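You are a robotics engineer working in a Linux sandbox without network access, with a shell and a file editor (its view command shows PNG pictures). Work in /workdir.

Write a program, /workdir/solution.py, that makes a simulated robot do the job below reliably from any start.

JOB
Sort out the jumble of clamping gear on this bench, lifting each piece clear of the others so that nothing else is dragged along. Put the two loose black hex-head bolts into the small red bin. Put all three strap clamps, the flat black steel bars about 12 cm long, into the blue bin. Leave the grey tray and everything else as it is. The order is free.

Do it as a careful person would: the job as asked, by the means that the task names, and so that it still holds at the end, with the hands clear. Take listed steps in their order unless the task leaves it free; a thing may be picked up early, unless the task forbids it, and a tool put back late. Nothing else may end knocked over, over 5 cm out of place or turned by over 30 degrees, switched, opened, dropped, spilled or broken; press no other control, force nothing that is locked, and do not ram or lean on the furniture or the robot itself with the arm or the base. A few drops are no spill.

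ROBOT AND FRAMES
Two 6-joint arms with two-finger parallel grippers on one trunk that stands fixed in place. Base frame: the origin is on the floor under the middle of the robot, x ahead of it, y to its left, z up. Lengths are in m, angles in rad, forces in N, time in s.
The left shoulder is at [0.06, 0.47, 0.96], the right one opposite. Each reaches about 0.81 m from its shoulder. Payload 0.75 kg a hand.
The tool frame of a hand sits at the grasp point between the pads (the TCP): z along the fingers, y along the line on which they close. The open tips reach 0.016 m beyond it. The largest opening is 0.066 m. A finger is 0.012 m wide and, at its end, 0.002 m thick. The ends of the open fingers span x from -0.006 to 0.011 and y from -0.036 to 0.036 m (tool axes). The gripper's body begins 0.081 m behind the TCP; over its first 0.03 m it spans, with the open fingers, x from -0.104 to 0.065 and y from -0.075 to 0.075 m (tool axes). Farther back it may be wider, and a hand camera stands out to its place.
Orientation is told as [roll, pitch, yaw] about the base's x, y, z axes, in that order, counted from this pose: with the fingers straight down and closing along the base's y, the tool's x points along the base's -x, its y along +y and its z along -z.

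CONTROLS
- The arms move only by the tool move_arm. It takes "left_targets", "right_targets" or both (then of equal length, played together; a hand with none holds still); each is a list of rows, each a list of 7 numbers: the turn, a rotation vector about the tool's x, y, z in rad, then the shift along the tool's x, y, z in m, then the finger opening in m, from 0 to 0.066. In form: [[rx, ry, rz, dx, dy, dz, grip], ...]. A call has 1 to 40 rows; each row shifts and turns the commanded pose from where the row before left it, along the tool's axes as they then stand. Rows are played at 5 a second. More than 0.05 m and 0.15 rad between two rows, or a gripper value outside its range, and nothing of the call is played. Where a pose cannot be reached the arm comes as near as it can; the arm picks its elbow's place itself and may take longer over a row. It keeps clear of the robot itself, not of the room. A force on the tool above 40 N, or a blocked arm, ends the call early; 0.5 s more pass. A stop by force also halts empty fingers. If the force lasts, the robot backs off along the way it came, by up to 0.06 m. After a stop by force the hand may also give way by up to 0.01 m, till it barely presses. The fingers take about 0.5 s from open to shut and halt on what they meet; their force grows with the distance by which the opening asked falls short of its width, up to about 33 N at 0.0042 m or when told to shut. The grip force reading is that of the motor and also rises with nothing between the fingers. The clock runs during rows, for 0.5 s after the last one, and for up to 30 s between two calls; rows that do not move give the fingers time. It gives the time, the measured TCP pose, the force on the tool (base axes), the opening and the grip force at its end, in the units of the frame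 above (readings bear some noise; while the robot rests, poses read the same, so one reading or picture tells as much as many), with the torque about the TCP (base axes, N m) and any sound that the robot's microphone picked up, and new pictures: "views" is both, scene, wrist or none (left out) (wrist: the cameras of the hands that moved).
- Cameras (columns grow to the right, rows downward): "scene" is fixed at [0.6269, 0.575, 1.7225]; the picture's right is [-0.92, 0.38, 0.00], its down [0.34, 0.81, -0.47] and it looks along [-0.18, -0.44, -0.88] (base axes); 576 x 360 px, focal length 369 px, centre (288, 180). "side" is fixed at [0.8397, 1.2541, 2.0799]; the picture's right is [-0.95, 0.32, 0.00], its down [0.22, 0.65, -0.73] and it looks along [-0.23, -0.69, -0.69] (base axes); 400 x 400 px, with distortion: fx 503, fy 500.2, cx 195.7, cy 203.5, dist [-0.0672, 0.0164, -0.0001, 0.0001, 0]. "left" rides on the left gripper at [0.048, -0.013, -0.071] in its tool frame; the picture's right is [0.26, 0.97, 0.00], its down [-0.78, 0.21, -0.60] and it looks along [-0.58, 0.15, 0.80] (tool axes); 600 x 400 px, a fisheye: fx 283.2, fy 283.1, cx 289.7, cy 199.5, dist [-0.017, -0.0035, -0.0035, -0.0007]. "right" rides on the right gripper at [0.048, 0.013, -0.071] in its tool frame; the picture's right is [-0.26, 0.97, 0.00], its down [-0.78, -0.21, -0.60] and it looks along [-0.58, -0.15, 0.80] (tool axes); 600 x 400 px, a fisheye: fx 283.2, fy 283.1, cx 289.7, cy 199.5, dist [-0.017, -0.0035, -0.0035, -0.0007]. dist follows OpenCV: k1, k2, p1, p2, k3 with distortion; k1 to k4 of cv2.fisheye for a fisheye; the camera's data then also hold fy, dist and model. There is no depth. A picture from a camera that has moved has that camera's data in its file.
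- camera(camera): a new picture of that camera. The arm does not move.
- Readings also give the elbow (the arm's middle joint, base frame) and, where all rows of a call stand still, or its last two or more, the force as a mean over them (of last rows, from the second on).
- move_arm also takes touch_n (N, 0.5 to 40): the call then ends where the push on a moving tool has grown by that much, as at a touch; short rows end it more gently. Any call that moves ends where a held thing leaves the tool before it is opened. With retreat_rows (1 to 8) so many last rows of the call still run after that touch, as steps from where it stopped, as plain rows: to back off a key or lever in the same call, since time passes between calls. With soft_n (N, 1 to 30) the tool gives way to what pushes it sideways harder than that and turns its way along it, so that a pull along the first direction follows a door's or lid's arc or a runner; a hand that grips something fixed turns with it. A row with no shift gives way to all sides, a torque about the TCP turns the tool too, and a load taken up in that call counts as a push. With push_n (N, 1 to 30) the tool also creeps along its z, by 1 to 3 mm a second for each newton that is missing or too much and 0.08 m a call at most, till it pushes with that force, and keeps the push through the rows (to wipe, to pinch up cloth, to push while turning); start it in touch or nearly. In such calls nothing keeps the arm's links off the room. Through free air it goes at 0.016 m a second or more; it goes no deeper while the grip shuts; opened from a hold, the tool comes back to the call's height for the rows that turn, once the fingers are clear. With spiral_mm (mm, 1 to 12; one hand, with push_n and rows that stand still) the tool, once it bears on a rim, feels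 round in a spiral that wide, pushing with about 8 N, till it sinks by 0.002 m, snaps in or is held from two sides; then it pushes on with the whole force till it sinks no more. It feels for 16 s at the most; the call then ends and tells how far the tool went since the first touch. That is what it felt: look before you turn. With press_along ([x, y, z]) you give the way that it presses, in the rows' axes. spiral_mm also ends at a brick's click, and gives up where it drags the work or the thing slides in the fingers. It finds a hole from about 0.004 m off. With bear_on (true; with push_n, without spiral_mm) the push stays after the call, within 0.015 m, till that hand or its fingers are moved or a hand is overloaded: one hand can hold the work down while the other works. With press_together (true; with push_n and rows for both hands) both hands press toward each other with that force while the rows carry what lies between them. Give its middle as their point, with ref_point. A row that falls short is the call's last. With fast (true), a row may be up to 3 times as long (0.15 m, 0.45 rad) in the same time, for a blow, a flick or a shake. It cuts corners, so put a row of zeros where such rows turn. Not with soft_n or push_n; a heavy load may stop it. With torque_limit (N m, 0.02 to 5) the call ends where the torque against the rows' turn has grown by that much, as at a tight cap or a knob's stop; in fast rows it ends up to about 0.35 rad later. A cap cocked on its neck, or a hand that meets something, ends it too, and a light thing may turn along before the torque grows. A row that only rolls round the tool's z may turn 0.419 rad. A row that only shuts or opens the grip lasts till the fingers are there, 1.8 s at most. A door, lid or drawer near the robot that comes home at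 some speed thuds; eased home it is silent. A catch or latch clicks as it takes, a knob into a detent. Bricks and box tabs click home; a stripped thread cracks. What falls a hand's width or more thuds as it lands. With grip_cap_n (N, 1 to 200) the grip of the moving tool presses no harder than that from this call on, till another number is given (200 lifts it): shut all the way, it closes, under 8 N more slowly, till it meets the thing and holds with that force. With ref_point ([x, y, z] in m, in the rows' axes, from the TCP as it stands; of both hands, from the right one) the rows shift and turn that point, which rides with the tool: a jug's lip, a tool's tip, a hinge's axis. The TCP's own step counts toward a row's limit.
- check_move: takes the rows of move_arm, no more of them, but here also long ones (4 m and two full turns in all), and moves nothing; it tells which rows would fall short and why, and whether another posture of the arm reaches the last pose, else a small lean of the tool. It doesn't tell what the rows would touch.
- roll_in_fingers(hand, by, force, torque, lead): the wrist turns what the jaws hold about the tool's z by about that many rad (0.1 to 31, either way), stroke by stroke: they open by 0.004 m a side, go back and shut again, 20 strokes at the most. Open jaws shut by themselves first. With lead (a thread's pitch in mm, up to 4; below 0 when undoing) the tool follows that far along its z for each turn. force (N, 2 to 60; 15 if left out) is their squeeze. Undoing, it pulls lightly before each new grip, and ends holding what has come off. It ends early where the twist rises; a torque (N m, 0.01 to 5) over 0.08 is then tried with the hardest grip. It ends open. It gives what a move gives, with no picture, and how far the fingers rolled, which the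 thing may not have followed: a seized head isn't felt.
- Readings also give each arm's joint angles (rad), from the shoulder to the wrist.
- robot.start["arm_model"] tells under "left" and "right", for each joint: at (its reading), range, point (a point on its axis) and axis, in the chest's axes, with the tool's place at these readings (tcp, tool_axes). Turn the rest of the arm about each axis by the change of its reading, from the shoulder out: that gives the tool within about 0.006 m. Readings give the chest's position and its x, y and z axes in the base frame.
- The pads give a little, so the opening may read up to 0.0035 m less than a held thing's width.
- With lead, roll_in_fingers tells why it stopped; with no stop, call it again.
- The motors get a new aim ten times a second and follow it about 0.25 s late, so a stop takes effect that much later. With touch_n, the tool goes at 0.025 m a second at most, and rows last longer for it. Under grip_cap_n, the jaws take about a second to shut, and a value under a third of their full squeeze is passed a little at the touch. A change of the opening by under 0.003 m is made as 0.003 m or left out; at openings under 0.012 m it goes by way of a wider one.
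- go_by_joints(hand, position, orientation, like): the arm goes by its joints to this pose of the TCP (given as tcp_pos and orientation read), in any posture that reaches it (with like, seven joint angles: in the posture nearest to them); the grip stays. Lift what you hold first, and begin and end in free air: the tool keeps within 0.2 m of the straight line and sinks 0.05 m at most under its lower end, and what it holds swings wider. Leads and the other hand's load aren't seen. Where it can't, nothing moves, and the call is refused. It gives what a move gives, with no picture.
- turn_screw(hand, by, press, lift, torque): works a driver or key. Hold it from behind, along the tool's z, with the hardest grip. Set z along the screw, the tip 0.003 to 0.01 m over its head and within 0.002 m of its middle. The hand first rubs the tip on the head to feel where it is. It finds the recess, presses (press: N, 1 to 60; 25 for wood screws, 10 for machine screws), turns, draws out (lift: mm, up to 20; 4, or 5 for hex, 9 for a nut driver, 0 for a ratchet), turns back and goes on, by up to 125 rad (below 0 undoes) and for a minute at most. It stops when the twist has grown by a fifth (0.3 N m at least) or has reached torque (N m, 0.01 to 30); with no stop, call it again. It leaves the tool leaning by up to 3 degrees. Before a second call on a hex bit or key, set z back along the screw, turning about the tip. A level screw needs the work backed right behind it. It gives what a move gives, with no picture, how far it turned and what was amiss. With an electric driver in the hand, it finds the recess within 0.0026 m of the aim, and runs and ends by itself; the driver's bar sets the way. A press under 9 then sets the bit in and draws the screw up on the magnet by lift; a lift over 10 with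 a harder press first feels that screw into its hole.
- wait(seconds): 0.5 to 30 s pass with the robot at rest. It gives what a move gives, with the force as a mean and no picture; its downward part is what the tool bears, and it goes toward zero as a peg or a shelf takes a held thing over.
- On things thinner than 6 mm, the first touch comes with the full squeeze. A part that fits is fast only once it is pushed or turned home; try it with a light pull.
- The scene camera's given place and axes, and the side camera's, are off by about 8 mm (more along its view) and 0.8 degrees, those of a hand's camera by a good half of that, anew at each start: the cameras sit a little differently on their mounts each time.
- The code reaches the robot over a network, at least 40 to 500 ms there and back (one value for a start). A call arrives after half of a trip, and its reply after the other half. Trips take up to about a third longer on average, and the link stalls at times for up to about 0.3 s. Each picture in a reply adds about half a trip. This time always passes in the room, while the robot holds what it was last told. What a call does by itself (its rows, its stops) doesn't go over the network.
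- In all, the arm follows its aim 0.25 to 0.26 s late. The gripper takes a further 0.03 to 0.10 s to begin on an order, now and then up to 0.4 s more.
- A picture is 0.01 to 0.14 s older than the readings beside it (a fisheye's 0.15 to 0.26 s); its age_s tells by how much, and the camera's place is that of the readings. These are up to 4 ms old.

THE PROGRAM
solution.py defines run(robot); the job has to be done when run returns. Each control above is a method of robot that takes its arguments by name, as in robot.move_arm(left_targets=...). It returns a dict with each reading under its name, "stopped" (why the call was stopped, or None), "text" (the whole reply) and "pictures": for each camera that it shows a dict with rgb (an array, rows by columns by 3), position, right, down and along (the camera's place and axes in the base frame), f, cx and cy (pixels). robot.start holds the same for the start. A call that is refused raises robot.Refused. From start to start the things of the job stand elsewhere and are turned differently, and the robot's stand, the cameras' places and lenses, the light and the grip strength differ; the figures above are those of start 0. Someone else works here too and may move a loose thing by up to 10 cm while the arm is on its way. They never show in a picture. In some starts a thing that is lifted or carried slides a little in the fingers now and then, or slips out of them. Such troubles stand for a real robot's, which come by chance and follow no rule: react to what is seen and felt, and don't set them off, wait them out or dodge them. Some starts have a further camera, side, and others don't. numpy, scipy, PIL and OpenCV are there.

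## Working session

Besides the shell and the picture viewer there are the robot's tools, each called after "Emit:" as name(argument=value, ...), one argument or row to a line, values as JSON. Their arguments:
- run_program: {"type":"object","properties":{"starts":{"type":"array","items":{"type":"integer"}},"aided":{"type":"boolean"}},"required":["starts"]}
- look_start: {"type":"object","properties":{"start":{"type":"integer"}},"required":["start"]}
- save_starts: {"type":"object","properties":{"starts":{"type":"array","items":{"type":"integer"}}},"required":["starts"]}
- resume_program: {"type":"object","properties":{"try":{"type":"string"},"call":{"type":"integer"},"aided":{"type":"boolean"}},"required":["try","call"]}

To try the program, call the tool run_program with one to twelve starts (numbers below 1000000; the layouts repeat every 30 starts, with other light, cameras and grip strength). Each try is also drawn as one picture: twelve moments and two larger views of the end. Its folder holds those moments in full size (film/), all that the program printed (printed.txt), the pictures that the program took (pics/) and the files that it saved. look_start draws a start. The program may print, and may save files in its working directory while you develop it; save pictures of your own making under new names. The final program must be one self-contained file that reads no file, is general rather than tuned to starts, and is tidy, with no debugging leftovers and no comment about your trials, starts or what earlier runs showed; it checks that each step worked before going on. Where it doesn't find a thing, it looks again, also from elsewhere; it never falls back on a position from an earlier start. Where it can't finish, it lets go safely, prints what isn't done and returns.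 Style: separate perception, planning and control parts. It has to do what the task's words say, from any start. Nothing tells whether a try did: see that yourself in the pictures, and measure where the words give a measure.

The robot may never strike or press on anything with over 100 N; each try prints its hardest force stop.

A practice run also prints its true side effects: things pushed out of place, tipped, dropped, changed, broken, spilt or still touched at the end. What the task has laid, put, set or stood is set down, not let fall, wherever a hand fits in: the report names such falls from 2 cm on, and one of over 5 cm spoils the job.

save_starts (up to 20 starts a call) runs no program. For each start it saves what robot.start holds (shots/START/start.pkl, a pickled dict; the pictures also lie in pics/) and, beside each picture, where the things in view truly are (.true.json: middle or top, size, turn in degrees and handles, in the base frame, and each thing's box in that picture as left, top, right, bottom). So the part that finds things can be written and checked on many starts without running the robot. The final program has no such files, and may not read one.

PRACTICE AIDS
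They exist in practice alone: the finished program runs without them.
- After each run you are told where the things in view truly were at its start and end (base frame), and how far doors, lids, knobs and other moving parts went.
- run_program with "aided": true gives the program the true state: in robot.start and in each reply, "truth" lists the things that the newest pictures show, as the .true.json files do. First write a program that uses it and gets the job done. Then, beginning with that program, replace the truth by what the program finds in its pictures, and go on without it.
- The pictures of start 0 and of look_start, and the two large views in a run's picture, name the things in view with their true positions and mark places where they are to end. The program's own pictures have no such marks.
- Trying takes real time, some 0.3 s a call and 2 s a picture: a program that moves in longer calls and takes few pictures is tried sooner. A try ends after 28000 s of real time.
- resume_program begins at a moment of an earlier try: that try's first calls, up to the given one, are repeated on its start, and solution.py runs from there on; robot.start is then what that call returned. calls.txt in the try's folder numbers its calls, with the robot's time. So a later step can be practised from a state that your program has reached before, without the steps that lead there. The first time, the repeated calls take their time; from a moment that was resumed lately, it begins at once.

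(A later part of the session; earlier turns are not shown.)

```bash
cd /workdir && wc -l src/*.py && cat dev/build.sh dev/f3.sh
```

```text
    18 src/00_head.py
   170 src/10_geometry.py
   146 src/20_models.py
   224 src/30_view.py
   180 src/35_search.py
   113 src/40_estimate.py
   262 src/50_scene.py
   151 src/60_arm.py
   202 src/64_route.py
   133 src/66_place.py
   145 src/68_grasp.py
   134 src/70_control.py
   163 src/80_worker.py
   188 src/90_job.py
  2229 total
#!/bin/bash
# build.sh OUT [extra files]
cd /workdir; out=$1; shift
python3 - "$out" "$@" <<'P'
import sys,glob
parts=[open(f).read().strip('\n') for f in sorted(glob.glob('src/*.py'))+sys.argv[2:]]
open(sys.argv[1],'w').write('\n\n\n'.join(parts)+'\n')
P
#!/bin/bash
# f3.sh mode starts... : harness on two cores
cd /workdir; dev/build.sh dev/sol.py; cd dev; export OMP_NUM_THREADS=1; m=$1; shift
echo "$@" | xargs -n1 -P2 python3 fake.py $m 2>&1 | sort -n -s -k1,1
```

```bash
cd /workdir && cat src/00_head.py src/20_models.py src/50_scene.py src/60_arm.py
```

```text
"""Sorts three strap clamps into the blue bin and two bolts into the red bin.

The parts, each building on those before it:
  geometry and shapes  poses, and solid models of the things and of the hand
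  perception           fits the models to the pictures' edges, and finds where the hands truly are
  planning             chooses grasps, routes and places that keep clear of everything else
  control              moves the soft arms along the planned paths
  steps and job        take, carry and set down one piece at a time, checking each step
"""
import collections
import copy
import itertools

import cv2
import numpy as np
from scipy.ndimage import minimum_filter1d
from scipy.spatial import ConvexHull
from scipy.spatial.transform import Rotation
# --------------------------------------------------------------------------------------
# Shapes of the things and of the hand
# --------------------------------------------------------------------------------------

BENCH_TOP = 0.776
WALL = 0.0034  # from a bin's outline to its inner face
LIP = 0.0038  # how far its rim stands out
FLOOR = 0.0035
FULL_OPENING = 0.066
GRIP_POINT = np.array([0.003, 0.0, 0.009])  # the middle of the pads, in the tool's frame


def prism(profile, ys):
    """The corners of a profile in the x-z plane, drawn out along y."""
    return [(x, y, z) for x, z in profile for y in ys]


def ring(radius, count, phase=0.0):
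    angles = phase + np.arange(count) * 2 * np.pi / count
    return radius * np.c_[np.cos(angles), np.sin(angles)]


def rectangle(half_x, half_y):
    """Each side's two ends and its outward normal, at height zero."""
    corners = np.array([(1, -1, 0), (1, 1, 0), (-1, 1, 0), (-1, -1, 0)]) * [half_x, half_y, 0]
    return [(a, b, unit(a + b)) for a, b in zip(corners, np.roll(corners, -1, 0))]


def bin_shape(length, width, height, tint):
    """An open box, with its origin under the middle of its floor."""
    x, y, top = length / 2, width / 2, height * UP
    solids, edges = [box((-x + WALL, x - WALL), (-y + WALL, y - WALL), (-0.002, 0.001))], []
    for (a, b, out), (c, d, _), (e, f, _) in zip(
            *(rectangle(x - inset, y - inset) for inset in (-LIP, WALL, 0.001))):
        solids.append([c, d, e, f] + [corner + top for corner in (a, b, c, d)])
        back = unit(a - b)
        edges += [(a + top, b + top, UP, out), (c + top, d + top, UP, UP), (e, f, out, -UP),
                  (e, e + top, out, back), (c + FLOOR * UP, d + FLOOR * UP, -out, -out)]
    shape = Shape(solids, length / 22, tint, edges)
    shape.half, shape.height = np.array([x, y]), height
    shape.rank, shape.step, shape.yaw_range = CONTAINER, 0.008 + length / 20, (0, np.pi)
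    shape.core = box((-0.88, 0.88), (-0.85, 0.85), (0.15, 0.9)) * (x, y, height)
    return shape


def beam_shape():
    """A tapping arm's white beam, along x, with its origin on the bench under its free end."""
    def column(*levels):
        return [(x - 0.6, y, z) for radius, z in levels for x, y in ring(radius, 12)]

    def body(part):
        return [(x, side * y, z) for x, y, top in part for side in (-1, 1) for z in (0.249, top)]

    stations = [(-0.646, 0.012, 0.364), (-0.633, 0.033, 0.364), (-0.612, 0.046, 0.364),
                (-0.535, 0.046, 0.398), (-0.17, 0.046, 0.398), (-0.135, 0.043, 0.372),
                (-0.04, 0.04, 0.372), (-0.014, 0.028, 0.372), (-0.003, 0.01, 0.372)]
    solids = [body(stations[:6]), body(stations[5:]), column((0.07, 0.0), (0.07, 0.012)),
              column((0.041, 0.012), (0.028, 0.09)), column((0.021, 0.09), (0.021, 0.215))]
    edges = [(a, b, n, m) for corners in solids for a, b, n, m in Solid(corners).edges()
             if not (a[0] == b[0] == stations[5][0] or 0 < a[2] == b[2] < 0.24)]
    face = np.array([0.0, -1.0, 0.0])
    screen = prism([(-0.536, 0.293), (-0.332, 0.293), (-0.332, 0.396), (-0.536, 0.396)], [-0.048])
    edges += [(a, b, face, face) for a, b in zip(screen, np.roll(screen, -1, 0))]
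    shape = Shape(solids, 0.02, "light", edges)
    shape.polarity, shape.play = np.digitize(shape.points[:, 2], (0.09, 0.24)) - 1, 0.002
    shape.core = box(np.linspace(-0.61, -0.05, 9), [0.0], [0.275])
    shape.yaw_range = (0.5 * np.pi, 1.5 * np.pi)  # its column stands at the back
    keep_out = [(x * 1.02 + 0.007, side * (y + 0.007), z)
                for x, y, _ in stations for side in (-1, 1) for z in (0.242, 0.8)]
    shape.bulk, shape.margin = Shape([column((0.05, 0.0), (0.04, 0.24)), keep_out], 0.1), 0.027
    return shape


def piece_shape(solids, spacing, attitudes):
    """A loose steel piece. Its waist is the part that the fingers take."""
    shape = Shape(solids, spacing, "steel")
    heights = FLOOR - 0.0005 - (attitudes[:, 2] @ shape.corners.T).min(1)
    shape.rank, shape.step = PIECE, spacing + 0.002
    shape.lies = make_pose(np.outer(heights, UP), attitudes)
    return shape


def clamp_shape():
    """A strap clamp standing on its straight edge, nose along x, about its centre of mass."""
    profile = np.array([(-0.062, 0.0), (0.062, 0.0), (0.062, 0.0222), (0.0335, 0.0338),
                        (-0.0195, 0.0396), (-0.062, 0.034)]) - (-0.0025, 0.0175)
    attitudes = about(0, np.array([0.0, 0.5, -0.5]) * np.pi)
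    shape = piece_shape([prism(profile, (-0.0095, 0.0095))], 0.005, attitudes)
    shape.core = box(np.linspace(-0.05, 0.055, 4), [0.0], (-0.009, 0.006))
    shape.waist, shape.heavy = box([0.0], (-0.01, 0.01), (-0.0175, 0.0203)), True
    return shape


def bolt_shape():
    """A hex-head bolt pointing along x, about its centre of mass."""
    head = [(x, y, z) for x in (-0.023, -0.013) for y, z in ring(0.0134, 6)]
    shank = [(x, y, z) for x in (-0.0135, 0.037) for y, z in ring(0.0075, 10)]
    shape = piece_shape([head, shank], 0.004, about(1, np.array([0.08, -np.pi / 2])))
    shape.core = np.vstack([box(np.linspace(-0.008, 0.032, 4), [0], [0]),
                            box([-0.018], (-0.008, 0.008), [0])])
    shape.waist, shape.heavy = box((-0.027, 0.037), (-0.0075, 0.0075), (-0.005, 0.005)), False
    return shape


def finger_shape(opening):
    """Both fingers in the tool's frame, as the hand's camera sees them."""
    solids, edges = [], []
    for side in (-1, 1):
        def at(*points):
            return (np.array(points) * 1e-3 + (0, opening / 2, 0)) * (1, side, 1)

        tip_top, tip_low, tip_back = (8.3, 0.1, 15.7), (-1.2, -0.3, 14.8), (7.8, 1.6, 17.1)
        knee, knee_back, heel = (18.4, 6.1, -38.6), (19, 24.8, -38), (-24.5, 6.2, -49.9)
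        window = (2, 1.7, -2.2)
        face = (0, -side, -0.1)
        edges += [(*at(tip_top, tip_low), face, (0, 0, 1)),
                  (*at(tip_low, heel), face, (-1, 0, 0.3)),
                  (*at(tip_back, knee_back), (1, 0, 0), (0, side, 0.4)),
                  (*at(tip_top, knee), face, face),
                  (*at(window, (10.6, 6.1, -45.5)), face, face),
                  (*at(window, (-17.2, 6.9, -56.3)), face, face)]
        shoulder = [(19, -39), (27, -47), (28, -55), (24, -62), (-28, -62), (-26, -50)]
        solids += [at(tip_top, tip_low, tip_back, knee, knee_back, heel, (-24, 28, -50)),
                   at(*prism(shoulder, (6, 31))),
                   at(*box((-28, 23), (7, 40), (-62, -90)))]
    return Shape(solids, 0.003, "dark", edges)


def hand_shape():
    """The rail, both cameras and the wrist, in the tool's frame."""
    camera = [(0.039, -0.077), (0.055, -0.066), (0.065, -0.081), (0.049, -0.093)]
    spare_camera = [(-0.04, -0.115), (-0.102, -0.095), (-0.112, -0.117), (-0.075, -0.135),
                    (-0.04, -0.13)]
    return Shape([box((-0.04, 0.02), (-0.06, 0.06), (-0.081, -0.125)),
                  prism(spare_camera, (-0.022, 0.022)),
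                  prism(camera, (-0.024, 0.024)),
                  box((-0.03, 0.03), (-0.035, 0.035), (-0.125, -0.225))], 0.011)


HAND = hand_shape()
FINGER = Shape([solid.corners for solid in finger_shape(0.0).solids[3:]], 0.009)
BEAM, CLAMP, BOLT = beam_shape(), clamp_shape(), bolt_shape()
SECOND_BEAM = make_pose((0.636, 0.266, 0.0), about(2, -0.165))  # the bench bears a pair of them
TRAY = bin_shape(0.252, 0.182, 0.035, "grey")
RED_BIN = bin_shape(0.132, 0.102, 0.060, "red")
BLUE_BIN = bin_shape(0.212, 0.157, 0.072, "blue")
# --------------------------------------------------------------------------------------
# Perception: the scene, kept up to date picture by picture
# --------------------------------------------------------------------------------------

FOUND_SPREADS = {OVERHEAD: level_spread(0.03, 0.05), CONTAINER: level_spread(0.03, 0.1),
                 PIECE: level_spread(0.003, 0.05)}
BORNE_OUT, BELIED = 0.55, 0.38  # a picture's support that confirms a thing's place, or refutes it
SLANTS = (0.0, 0.2, -0.2, 0.45, -0.45)  # of a piece that has one end on something


def levelled(pose):
    """The upright pose on the bench under a pose."""
    return make_pose((*pose[:2, 3], BENCH_TOP), about(2, np.arctan2(pose[1, 0], pose[0, 0])))


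def settled(shape, pose):
    """The pose in which a piece comes to rest when it is let go just above the floor."""
    lie = max(shape.lies, key=lambda lie: lie[2, :3] @ pose[2, :3])
    return levelled(pose @ inverse(lie)) @ lie


def facing(pose, other):
    """A container's pose, turned half round if that brings it nearer to another."""
    return pose @ make_pose(axes=about(2, np.pi * (pose[:3, 0] @ other[:3, 0] < 0)))


def spots_in(container, step):
    return spots_around(container.pose, container.shape.half - 0.012, step)


def lies_in(thing, container):
    if thing.pose is None or container.pose is None or container.shape.rank != CONTAINER:
        return False
    place = (inverse(container.pose) @ thing.pose)[:3, 3]
    room = (*container.shape.half - WALL, container.shape.height + 0.005)
    return bool((np.abs(place) < room).all())


class Camera(Thing):
    """A fixed camera with its newest view."""

    def __init__(self, name, picture):
        self.view, self.mount, self.spread = View(picture), np.eye(4), spread_of(0.008, 0.014)
        super().__init__(name, pose=self.view.pose)

    def take(self, picture):
        self.view = View(picture)
        self.view.pose = self.pose @ self.mount


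class HandCamera(Camera):
    """A camera that rides on a tool. Its pose is the true pose of that tool."""

    def __init__(self, side, picture, reading, width):
        super().__init__(side, picture)
        self.mount = find_mount(self.view, inverse(reading) @ self.view.pose, width)
        self.pose, self.reading, self.spread = reading, reading, spread_of(0.006, 0.05)
        self.view.pose = reading @ self.mount
        self.hide(finger_shape(width), np.eye(4))

    @property
    def offset(self):
        """The twist from the tool's reading to its true pose."""
        return twist_between(self.reading, self.pose)

    def hide(self, shape, pose):
        covered = self.view.cover(shape.solids, inverse(self.mount) @ pose, 4)
        self.view.clear = self.view.clear & ~covered

    def advance(self, picture, reading, width, load):
        """Takes a new view, and tells how much doubt the way to it has added."""
        shift, angle = gap_between(self.reading, reading)
        travel = min(shift + 0.1 * angle, 0.3)
        self.pose, self.reading = nudged(reading, self.offset), reading
        self.view = View(picture)
        self.hide(finger_shape(width), np.eye(4))
        if load:
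            self.view.pose = self.mount
            load.pose = find_in_fingers(self.view, load.shape, load.pose, -self.pose[2, :3])
            self.hide(load.shape, load.pose)
        self.view.pose = self.pose @ self.mount
        return spread_of(0.001 + 0.01 * travel, 0.005 + 0.06 * travel)


class Scene:
    """What is on the bench. A thing whose place is not known has no pose."""

    def __init__(self, cameras):
        self.beam, self.tray = Thing("tapping arm", BEAM), Thing("tray", TRAY)
        self.blue_bin, self.red_bin = Thing("blue bin", BLUE_BIN), Thing("red bin", RED_BIN)
        self.clamps = [Thing("strap clamp", CLAMP) for _ in range(3)]
        self.bolts = [Thing("bolt", BOLT) for _ in range(2)]
        self.containers = [self.tray, self.blue_bin, self.red_bin]
        self.fixtures, self.pieces = [self.beam] + self.containers, self.clamps + self.bolts
        self.cameras, self.recent = cameras, []
        self.estimate = Estimate(cameras + self.fixtures + self.pieces)
        for camera in cameras:
            self.estimate.loosen(camera, camera.spread)

    def known(self, but=None):
        return [t for t in self.fixtures + self.pieces if t.pose is not None and t is not but]

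    def obstacles(self, but=None):
        """What is known, the second beam, and the pieces that were last seen in a bin."""
        unseen = [Thing(piece.name, piece.shape, piece.last_seen)
                  for piece in self.pieces if piece.pose is None]
        unseen = [t for t in unseen if lies_in(t, self.blue_bin) or lies_in(t, self.red_bin)]
        if self.beam.pose is not None:
            unseen.append(Thing(self.beam.name, BEAM, self.beam.pose @ SECOND_BEAM))
        return self.known(but) + unseen

    def lose(self, thing):
        """Notes that a thing is gone from its place, with all that lay in it."""
        thing.contents = {piece: inverse(thing.pose) @ piece.pose
                          for piece in self.pieces if lies_in(piece, thing)}
        for lost in [thing, *thing.contents]:
            lost.last_seen, lost.pose = lost.pose, None
        self.recent = []

    def place(self, thing, pose):
        """Notes where a thing has been found, with all that lay in it."""
        pose = facing(pose, thing.last_seen) if thing.contents else pose
        self.estimate.place(thing, pose, FOUND_SPREADS[thing.shape.rank])
        for piece, inside in thing.contents.items():
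            self.place(piece, pose @ inside)

    def stir(self, place):
        """Allows for the things around a place having been nudged by a hand."""
        self.recent = []
        for thing in self.known(self.beam):
            if np.linalg.norm(thing.pose[:3, 3] - place) < 0.17:
                self.estimate.loosen(thing, level_spread(0.002, 0.002 / thing.shape.radius))

    def register(self, camera, things):
        """Sets a camera and some things right by the camera's newest view."""
        camera.view.pose = camera.pose @ camera.mount
        outlines = {thing: outline_of(camera.view, thing, self.known()) for thing in things}
        if sum(len(outline.points) for outline in outlines.values()) >= 20:
            guess = self.estimate.aim(camera, outlines.values())
            shown = [thing for thing in things if len(outlines[thing].points)]
            self.estimate.absorb(camera, guess, shown, self.known())

    def register_afresh(self, saved, things):
        """Sets all cameras right, beginning from the estimate before the things were found."""
        poses = {thing: thing.pose for thing in things if thing.pose is not None}
< truncated 21 characters >.restore(saved)
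        for thing, pose in poses.items():
            self.place(thing, pose)
        for camera in self.cameras:
            self.register(camera, self.known())
        for camera in self.cameras:
            camera.view.pose = camera.pose @ camera.mount

    def find_fixtures(self):
        """Looks for the missing large things in the newest views of all cameras."""
        saved, self.recent = self.estimate.saved(), [camera.view for camera in self.cameras]
        missing = [thing for thing in self.fixtures if thing.pose is None]
        for thing in missing:
            if thing in self.containers:
                thing.pose = self.vote(thing.shape)
                self.register_afresh(saved, missing)
        for thing in [thing for thing in missing if thing.pose is None] + missing:
            unfound = thing.pose is None
            centre, half = (WORK_AREA, WORK_HALF) if unfound else (thing.pose, (0.1, 0.1))
            search = Search(self.recent, thing.shape, centre[:3, 3], self.known(thing))
            found = search.candidates(spots_around(centre, half, thing.shape.step))
            found.append((0.38 if unfound else search.judge(thing.pose)[0], thing.pose))
            thing.pose = max(found, key=lambda candidate: candidate[0])[1]
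        self.register_afresh(saved, missing)
        self.recent = []

    def vote(self, shape):
        """The pose on which views agree best, although their cameras are not yet set right."""
        spots = spots_around(WORK_AREA, WORK_HALF, shape.step)
        loose = [self.estimate.doubt(camera)[3, 3] > 0.02 ** 2 for camera in self.cameras]
        searches = [Search([camera.view], shape, WORK_AREA[:3, 3], self.known())
                    for camera in self.cameras]
        lists = [search.candidates(spots, tilting) for search, tilting in zip(searches, loose)]

        def alike(a, b):
            twist = twist_between(a, b)
            return np.linalg.norm(twist[:3]) < 0.06 and (twist[5] + 0.25) % np.pi < 0.5

        def votes(pose):
            return sum(max((score ** 4 for score, other in found if alike(pose, other)), default=0)
                       for found in lists)

        tallies = [(votes(pose) + score ** 4 * (0.1 if tilting else 0.5), pose)
                   for tilting, found in zip(loose, lists) for score, pose in found]
        tally, pose = max(tallies, key=lambda entry: entry[0], default=(0, None))
        return levelled(pose) if tally ** 0.25 > 0.55 else None

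    def see(self, camera):
        """Takes in the newest view of a hand's camera, and follows what has been moved."""
        saved = self.estimate.saved()
        self.register(camera, self.known())
        doubted = [thing for thing in self.known(self.beam)
                   if self.support(thing, camera.view) < BORNE_OUT]
        if doubted:
            self.estimate.restore(saved)
            doubted += [piece for piece in self.pieces if any(lies_in(piece, t) for t in doubted)]
            self.register(camera, [thing for thing in self.known() if thing not in doubted])
            for thing in self.known():
                if thing in doubted and thing.pose is not None:
                    self.trace(thing, camera)
        self.recent = self.recent[-4:] + [camera.view]

    def support(self, thing, view):
        """How well a view bears a thing out; fully, if it shows too little of it to tell."""
        outline = outline_of(view, thing, self.known())
        distance = np.linalg.norm(view.pose[:3, 3] - thing.pose[:3, 3])
        least_share, most_distance = (0.45, 0.25) if thing in self.pieces else (0.25, 0.45)
        if outline.share_in_view < least_share or distance > most_distance:
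            return 1.0
        return support([outline.match(1.5)], 0.65)

    def trace(self, thing, camera):
        """Looks for a thing around the place where a view fails to show it."""
        view, shape = camera.view, thing.shape
        if self.support(thing, view) < BORNE_OUT:
            search = Search([view], shape, thing.pose[:3, 3], self.known(thing))
            spots = spots_around(levelled(thing.pose), (0.12, 0.12), shape.step)
            for container in self.containers:
                if shape.rank == PIECE and lies_in(thing, container):
                    spots = spots_in(container, shape.step)
            found = search.candidates(spots, shape.rank == CONTAINER)
            merits = [score + 0.08 * within(pose, thing.pose, 0.02, 0.3) for score, pose in found]
            score, pose = found[np.argmax(merits)] if found else (0, None)
            moved = score > max(search.judge(thing.pose)[0] + 0.1, BORNE_OUT)
            if moved or self.support(thing, view) < BELIED:
                self.lose(thing)
            if moved and (shape.rank == PIECE or score > 0.7):
                self.place(thing, pose if shape.rank == PIECE else levelled(pose))
        if thing.pose is not None:
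            self.register(camera, [thing])

    def areas_around(self, lead):
        """Spots where a piece may lie, area by area from a place on, and whether each has walls."""
        def remoteness(area):
            spots, walled = area
            return np.linalg.norm(spots - lead, axis=1).min() - 0.015 * walled

        lead = np.r_[lead[:2], BENCH_TOP]
        areas = [(spots_in(t, BOLT.step), True) for t in self.containers if t.pose is not None]
        for centre in lead + box((0, -0.2, 0.2), (0, -0.2, 0.2), [0]):
            if (np.abs(centre - WORK_AREA[:3, 3])[:2] < WORK_HALF).all():
                areas.append((spots_around(make_pose(centre), (0.11, 0.11), BOLT.step), False))
        return sorted(areas, key=remoteness)

    def find_pieces(self, camera, spots, least, tilting):
        """Looks for the missing pieces in the recent views, taking the clearest first."""
        for slant in SLANTS if tilting else SLANTS[:1]:
            while missing := {piece.shape: piece for piece in self.pieces if piece.pose is None}:
                found = [(0, None, None)]
                for shape, piece in missing.items():
                    search = Search(self.recent[::-1], shape, spots.mean(0), self.known())
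                    found += [(*entry, piece) for entry in search.candidates(spots, tilting, slant)]
                score, pose, piece = max(found, key=lambda entry: entry[0])
                if score < least:
                    break
                self.place(piece, pose)
                self.trace(piece, camera)
# --------------------------------------------------------------------------------------
# Planning: what an arm reaches
# --------------------------------------------------------------------------------------

SWIVEL, UPPER, ELBOW = range(3)
STRETCHED = 0.8  # elbow bend under which the joints' friction reads as a large force
EASY_ELBOW = 0.55  # a load is carried with that much bend, where the hand can make up for it
FOREARM_POINTS = box((-0.02, 0.02), (-0.033, 0.033), np.linspace(0.06, 0.26, 9))


class ArmModel:
    """Joints in order: swivel, upper arm, elbow, forearm roll, wrist bend, tool roll.

    Upper arm and elbow lower the tool as they grow. offset is the twist that leads from
    the tool's pose by the joints to its true pose.
    """

    def __init__(self, start, side):
        model = start["arm_model"][side]
        shoulder, elbow, wrist = np.array(model["point"])[[1, 3, 5]]
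        self.shoulder, self.offset = shoulder + start["chest position"], np.zeros(6)
        self.upper, self.fore, self.hand = (
            np.linalg.norm(v) for v in (elbow - shoulder, wrist - elbow, model["tcp"] - wrist))
        ahead = np.cross(model["axis"][1], UP)
        crank = np.arctan2((elbow - shoulder) @ ahead, (elbow - shoulder) @ UP) - model["at"][1]
        self.limits = np.delete(np.array(model["range"]), 2, axis=0)
        self.limits[UPPER] = 0.2, self.limits[UPPER, 1] + crank  # chucks hang behind the shoulders
        self.limits[ELBOW] = 0.27, self.limits[ELBOW, 1] - crank  # a straight elbow locks
        self.limits[4, 0] = 0.2  # a straight wrist would make both rolls swing

    def joints(self, poses):
        """The joint angles for tool poses, with the elbow up. Out of reach, it is straight."""
        poses = nudged(poses, -self.offset)
        wrist = poses[..., :3, 3] - self.hand * poses[..., :3, 2] - self.shoulder
        x, y, z = np.moveaxis(wrist, -1, 0)
        excess = (wrist ** 2).sum(-1) - self.upper ** 2 - self.fore ** 2
        elbow = angle_of(excess / (2 * self.upper * self.fore))
        upper = (np.arctan2(np.hypot(x, y), z)
                 - np.arctan2(self.fore * np.sin(elbow), self.upper + self.fore * np.cos(elbow)))
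        return self.with_wrist(np.arctan2(y, x), upper, elbow, poses[..., :3, :3])

    @staticmethod
    def with_wrist(swivel, upper, elbow, axes):
        """The three given joint angles, followed by the three that give the tool these axes."""
        r = about(1, -upper - elbow) @ about(2, -swivel) @ axes
        return np.stack([swivel, upper, elbow, np.arctan2(r[..., 1, 2], r[..., 0, 2]),
                         angle_of(r[..., 2, 2]), np.arctan2(r[..., 2, 1], -r[..., 2, 0])], -1)

    @staticmethod
    def tool_axes(joints):
        swivel, upper, elbow, roll, bend, twist = np.moveaxis(joints, -1, 0)
        return (about(2, swivel) @ about(1, upper + elbow)
                @ about(2, roll) @ about(1, bend) @ about(2, twist))

    def wrist_place(self, swivel, upper, elbow):
        """Where the wrist is, seen from the shoulder."""
        links = self.upper * about(1, upper) + self.fore * about(1, upper + elbow)
        return (about(2, swivel) @ links)[..., 2]

    def tool_pose(self, joints):
        axes = self.tool_axes(joints)
        wrist = self.shoulder + self.wrist_place(*np.moveaxis(joints, -1, 0)[:3])
        return nudged(make_pose(wrist + self.hand * axes[..., 2], axes), self.offset)

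    def swept(self, joints, points):
        """Where points of the tool's frame and the forearm's sides are in some postures."""
        swivel, upper, elbow = np.moveaxis(joints, -1, 0)[:3]
        place = self.shoulder + self.upper * (about(2, swivel) @ about(1, upper))[..., 2]
        forearm = make_pose(place, about(2, swivel) @ about(1, upper + elbow))
        return np.concatenate(
            [carry(self.tool_pose(joints), points), carry(forearm, FOREARM_POINTS)], -2)

    def leeway(self, joints):
        """The angle that is left to the nearest end of a joint's range."""
        return np.minimum(joints - self.limits[:, 0], self.limits[:, 1] - joints).min(-1)

    def strain(self, joints):
        """A cost for postures near the ends of the arm's reach; infinite beyond them."""
        leeway = self.leeway(joints)
        stretch = np.maximum((STRETCHED + 0.05, 0.5) - joints[..., ELBOW, None], 0) ** 2 @ (3, 70)
        return np.where(leeway > 0, np.maximum(1 - leeway / 0.2, 0) ** 2 + stretch, np.inf)

    def hand_in_plane(self, joints):
        """From the wrist to the tool in the arm's plane, as a complex number: up, and outward."""
        axes = about(2, -joints[..., SWIVEL]) @ self.tool_axes(joints)
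        return self.hand * (axes[..., 2, 2] + 1j * axes[..., 0, 2])

    def leaning(self, joints, upper, elbow, lean):
        """A posture with another upper arm and elbow, and the hand turned in the arm's plane."""
        swivel = joints[..., SWIVEL]
        axes = about(2, swivel) @ about(1, lean) @ about(2, -swivel) @ self.tool_axes(joints)
        return self.with_wrist(swivel, upper, elbow, axes)

    def with_upper_arm(self, joints, least):
        """The same tool position with the upper arm's angle kept above least; the hand leans."""
        upper, elbow, hand = joints[..., UPPER], joints[..., ELBOW], self.hand_in_plane(joints)
        held = np.maximum(upper, least)
        span = (self.upper * (np.exp(1j * upper) - np.exp(1j * held))
                + self.fore * np.exp(1j * (upper + elbow)) + hand)
        cosine = (self.fore ** 2 + abs(span) ** 2 - abs(hand) ** 2) / (2 * self.fore * abs(span))
        slope = np.angle(span) % (2 * np.pi) - angle_of(cosine)
        lean = np.angle((span - self.fore * np.exp(1j * slope)) / hand)
        leaning = self.leaning(joints, held, slope - held, lean)
        return np.where((held > upper)[..., None], leaning, joints)

    def with_elbow(self, joints, least):
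        """The same tool position with the elbow's bend kept above least; the hand swings aside."""
        swivel, upper, elbow = np.moveaxis(joints, -1, 0)[:3]
        bent, axes = np.maximum(elbow, least), self.tool_axes(joints)
        tool = self.wrist_place(swivel, upper, elbow) + self.hand * axes[..., 2]
        x, y, z = np.moveaxis(tool, -1, 0)
        reach, _, height = np.moveaxis(self.wrist_place(0.0, upper, bent), -1, 0)
        cosine = ((reach ** 2 + x ** 2 + y ** 2 + (z - height) ** 2 - self.hand ** 2)
                  / (2 * reach * np.hypot(x, y)))
        bearing = np.arctan2(y, x)
        swivel = bearing + np.copysign(angle_of(cosine), swivel - bearing)
        swing = np.cross(axes[..., 2], unit(tool - self.wrist_place(swivel, upper, bent)))
        swing = unit(swing) * np.arcsin(np.linalg.norm(swing, axis=-1, keepdims=True).clip(0, 1))
        return self.with_wrist(swivel, upper, bent, turn(swing) @ axes)

    def raised(self, joints, heights):
        """The tool lifted by the elbow. Where that would come too straight, the hand leans out."""
        upper, elbow, hand = joints[..., UPPER], joints[..., ELBOW], self.hand_in_plane(joints)
        wanted = np.cos(upper + elbow) + heights / self.fore
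        slope = np.maximum(angle_of(wanted), upper + np.minimum(elbow, EASY_ELBOW))
        rest = (wanted - np.cos(slope)) * self.fore
        lean = angle_of((hand.real + rest) / abs(hand)) - np.angle(hand) % (2 * np.pi)
        return self.leaning(joints, upper, slope - upper, lean * (rest > 1e-6))

    def stepped(self, path):
        """A path on which a stretched arm moves its upper arm and elbow in turn, rising first.

        Moved against each other there, their friction would add up to a stop on force.
        """
        steps = np.diff(path, axis=0)
        opposed = ((steps[:, UPPER] * steps[:, ELBOW] < -1e-6)
                   & (np.minimum(path[1:, ELBOW], path[:-1, ELBOW]) < STRETCHED))
        parts, first = [path[:1]], 0
        while first < len(steps):
            last = first + 1
            while (opposed[first] and last < len(steps) and opposed[last]
                   and abs(path[last + 1, ELBOW] - path[first, ELBOW]) < 0.17):
                last += 1
            if opposed[first]:
                middle = (path[first] + path[last]) / 2
                top = np.minimum(path[first], path[last])
                axes = self.tool_axes(middle)
                parts.append([self.with_wrist(middle[SWIVEL], top[UPPER], top[ELBOW], axes)])
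            parts.append(path[last:last + 1])
            first = last
        return np.concatenate(parts)
```

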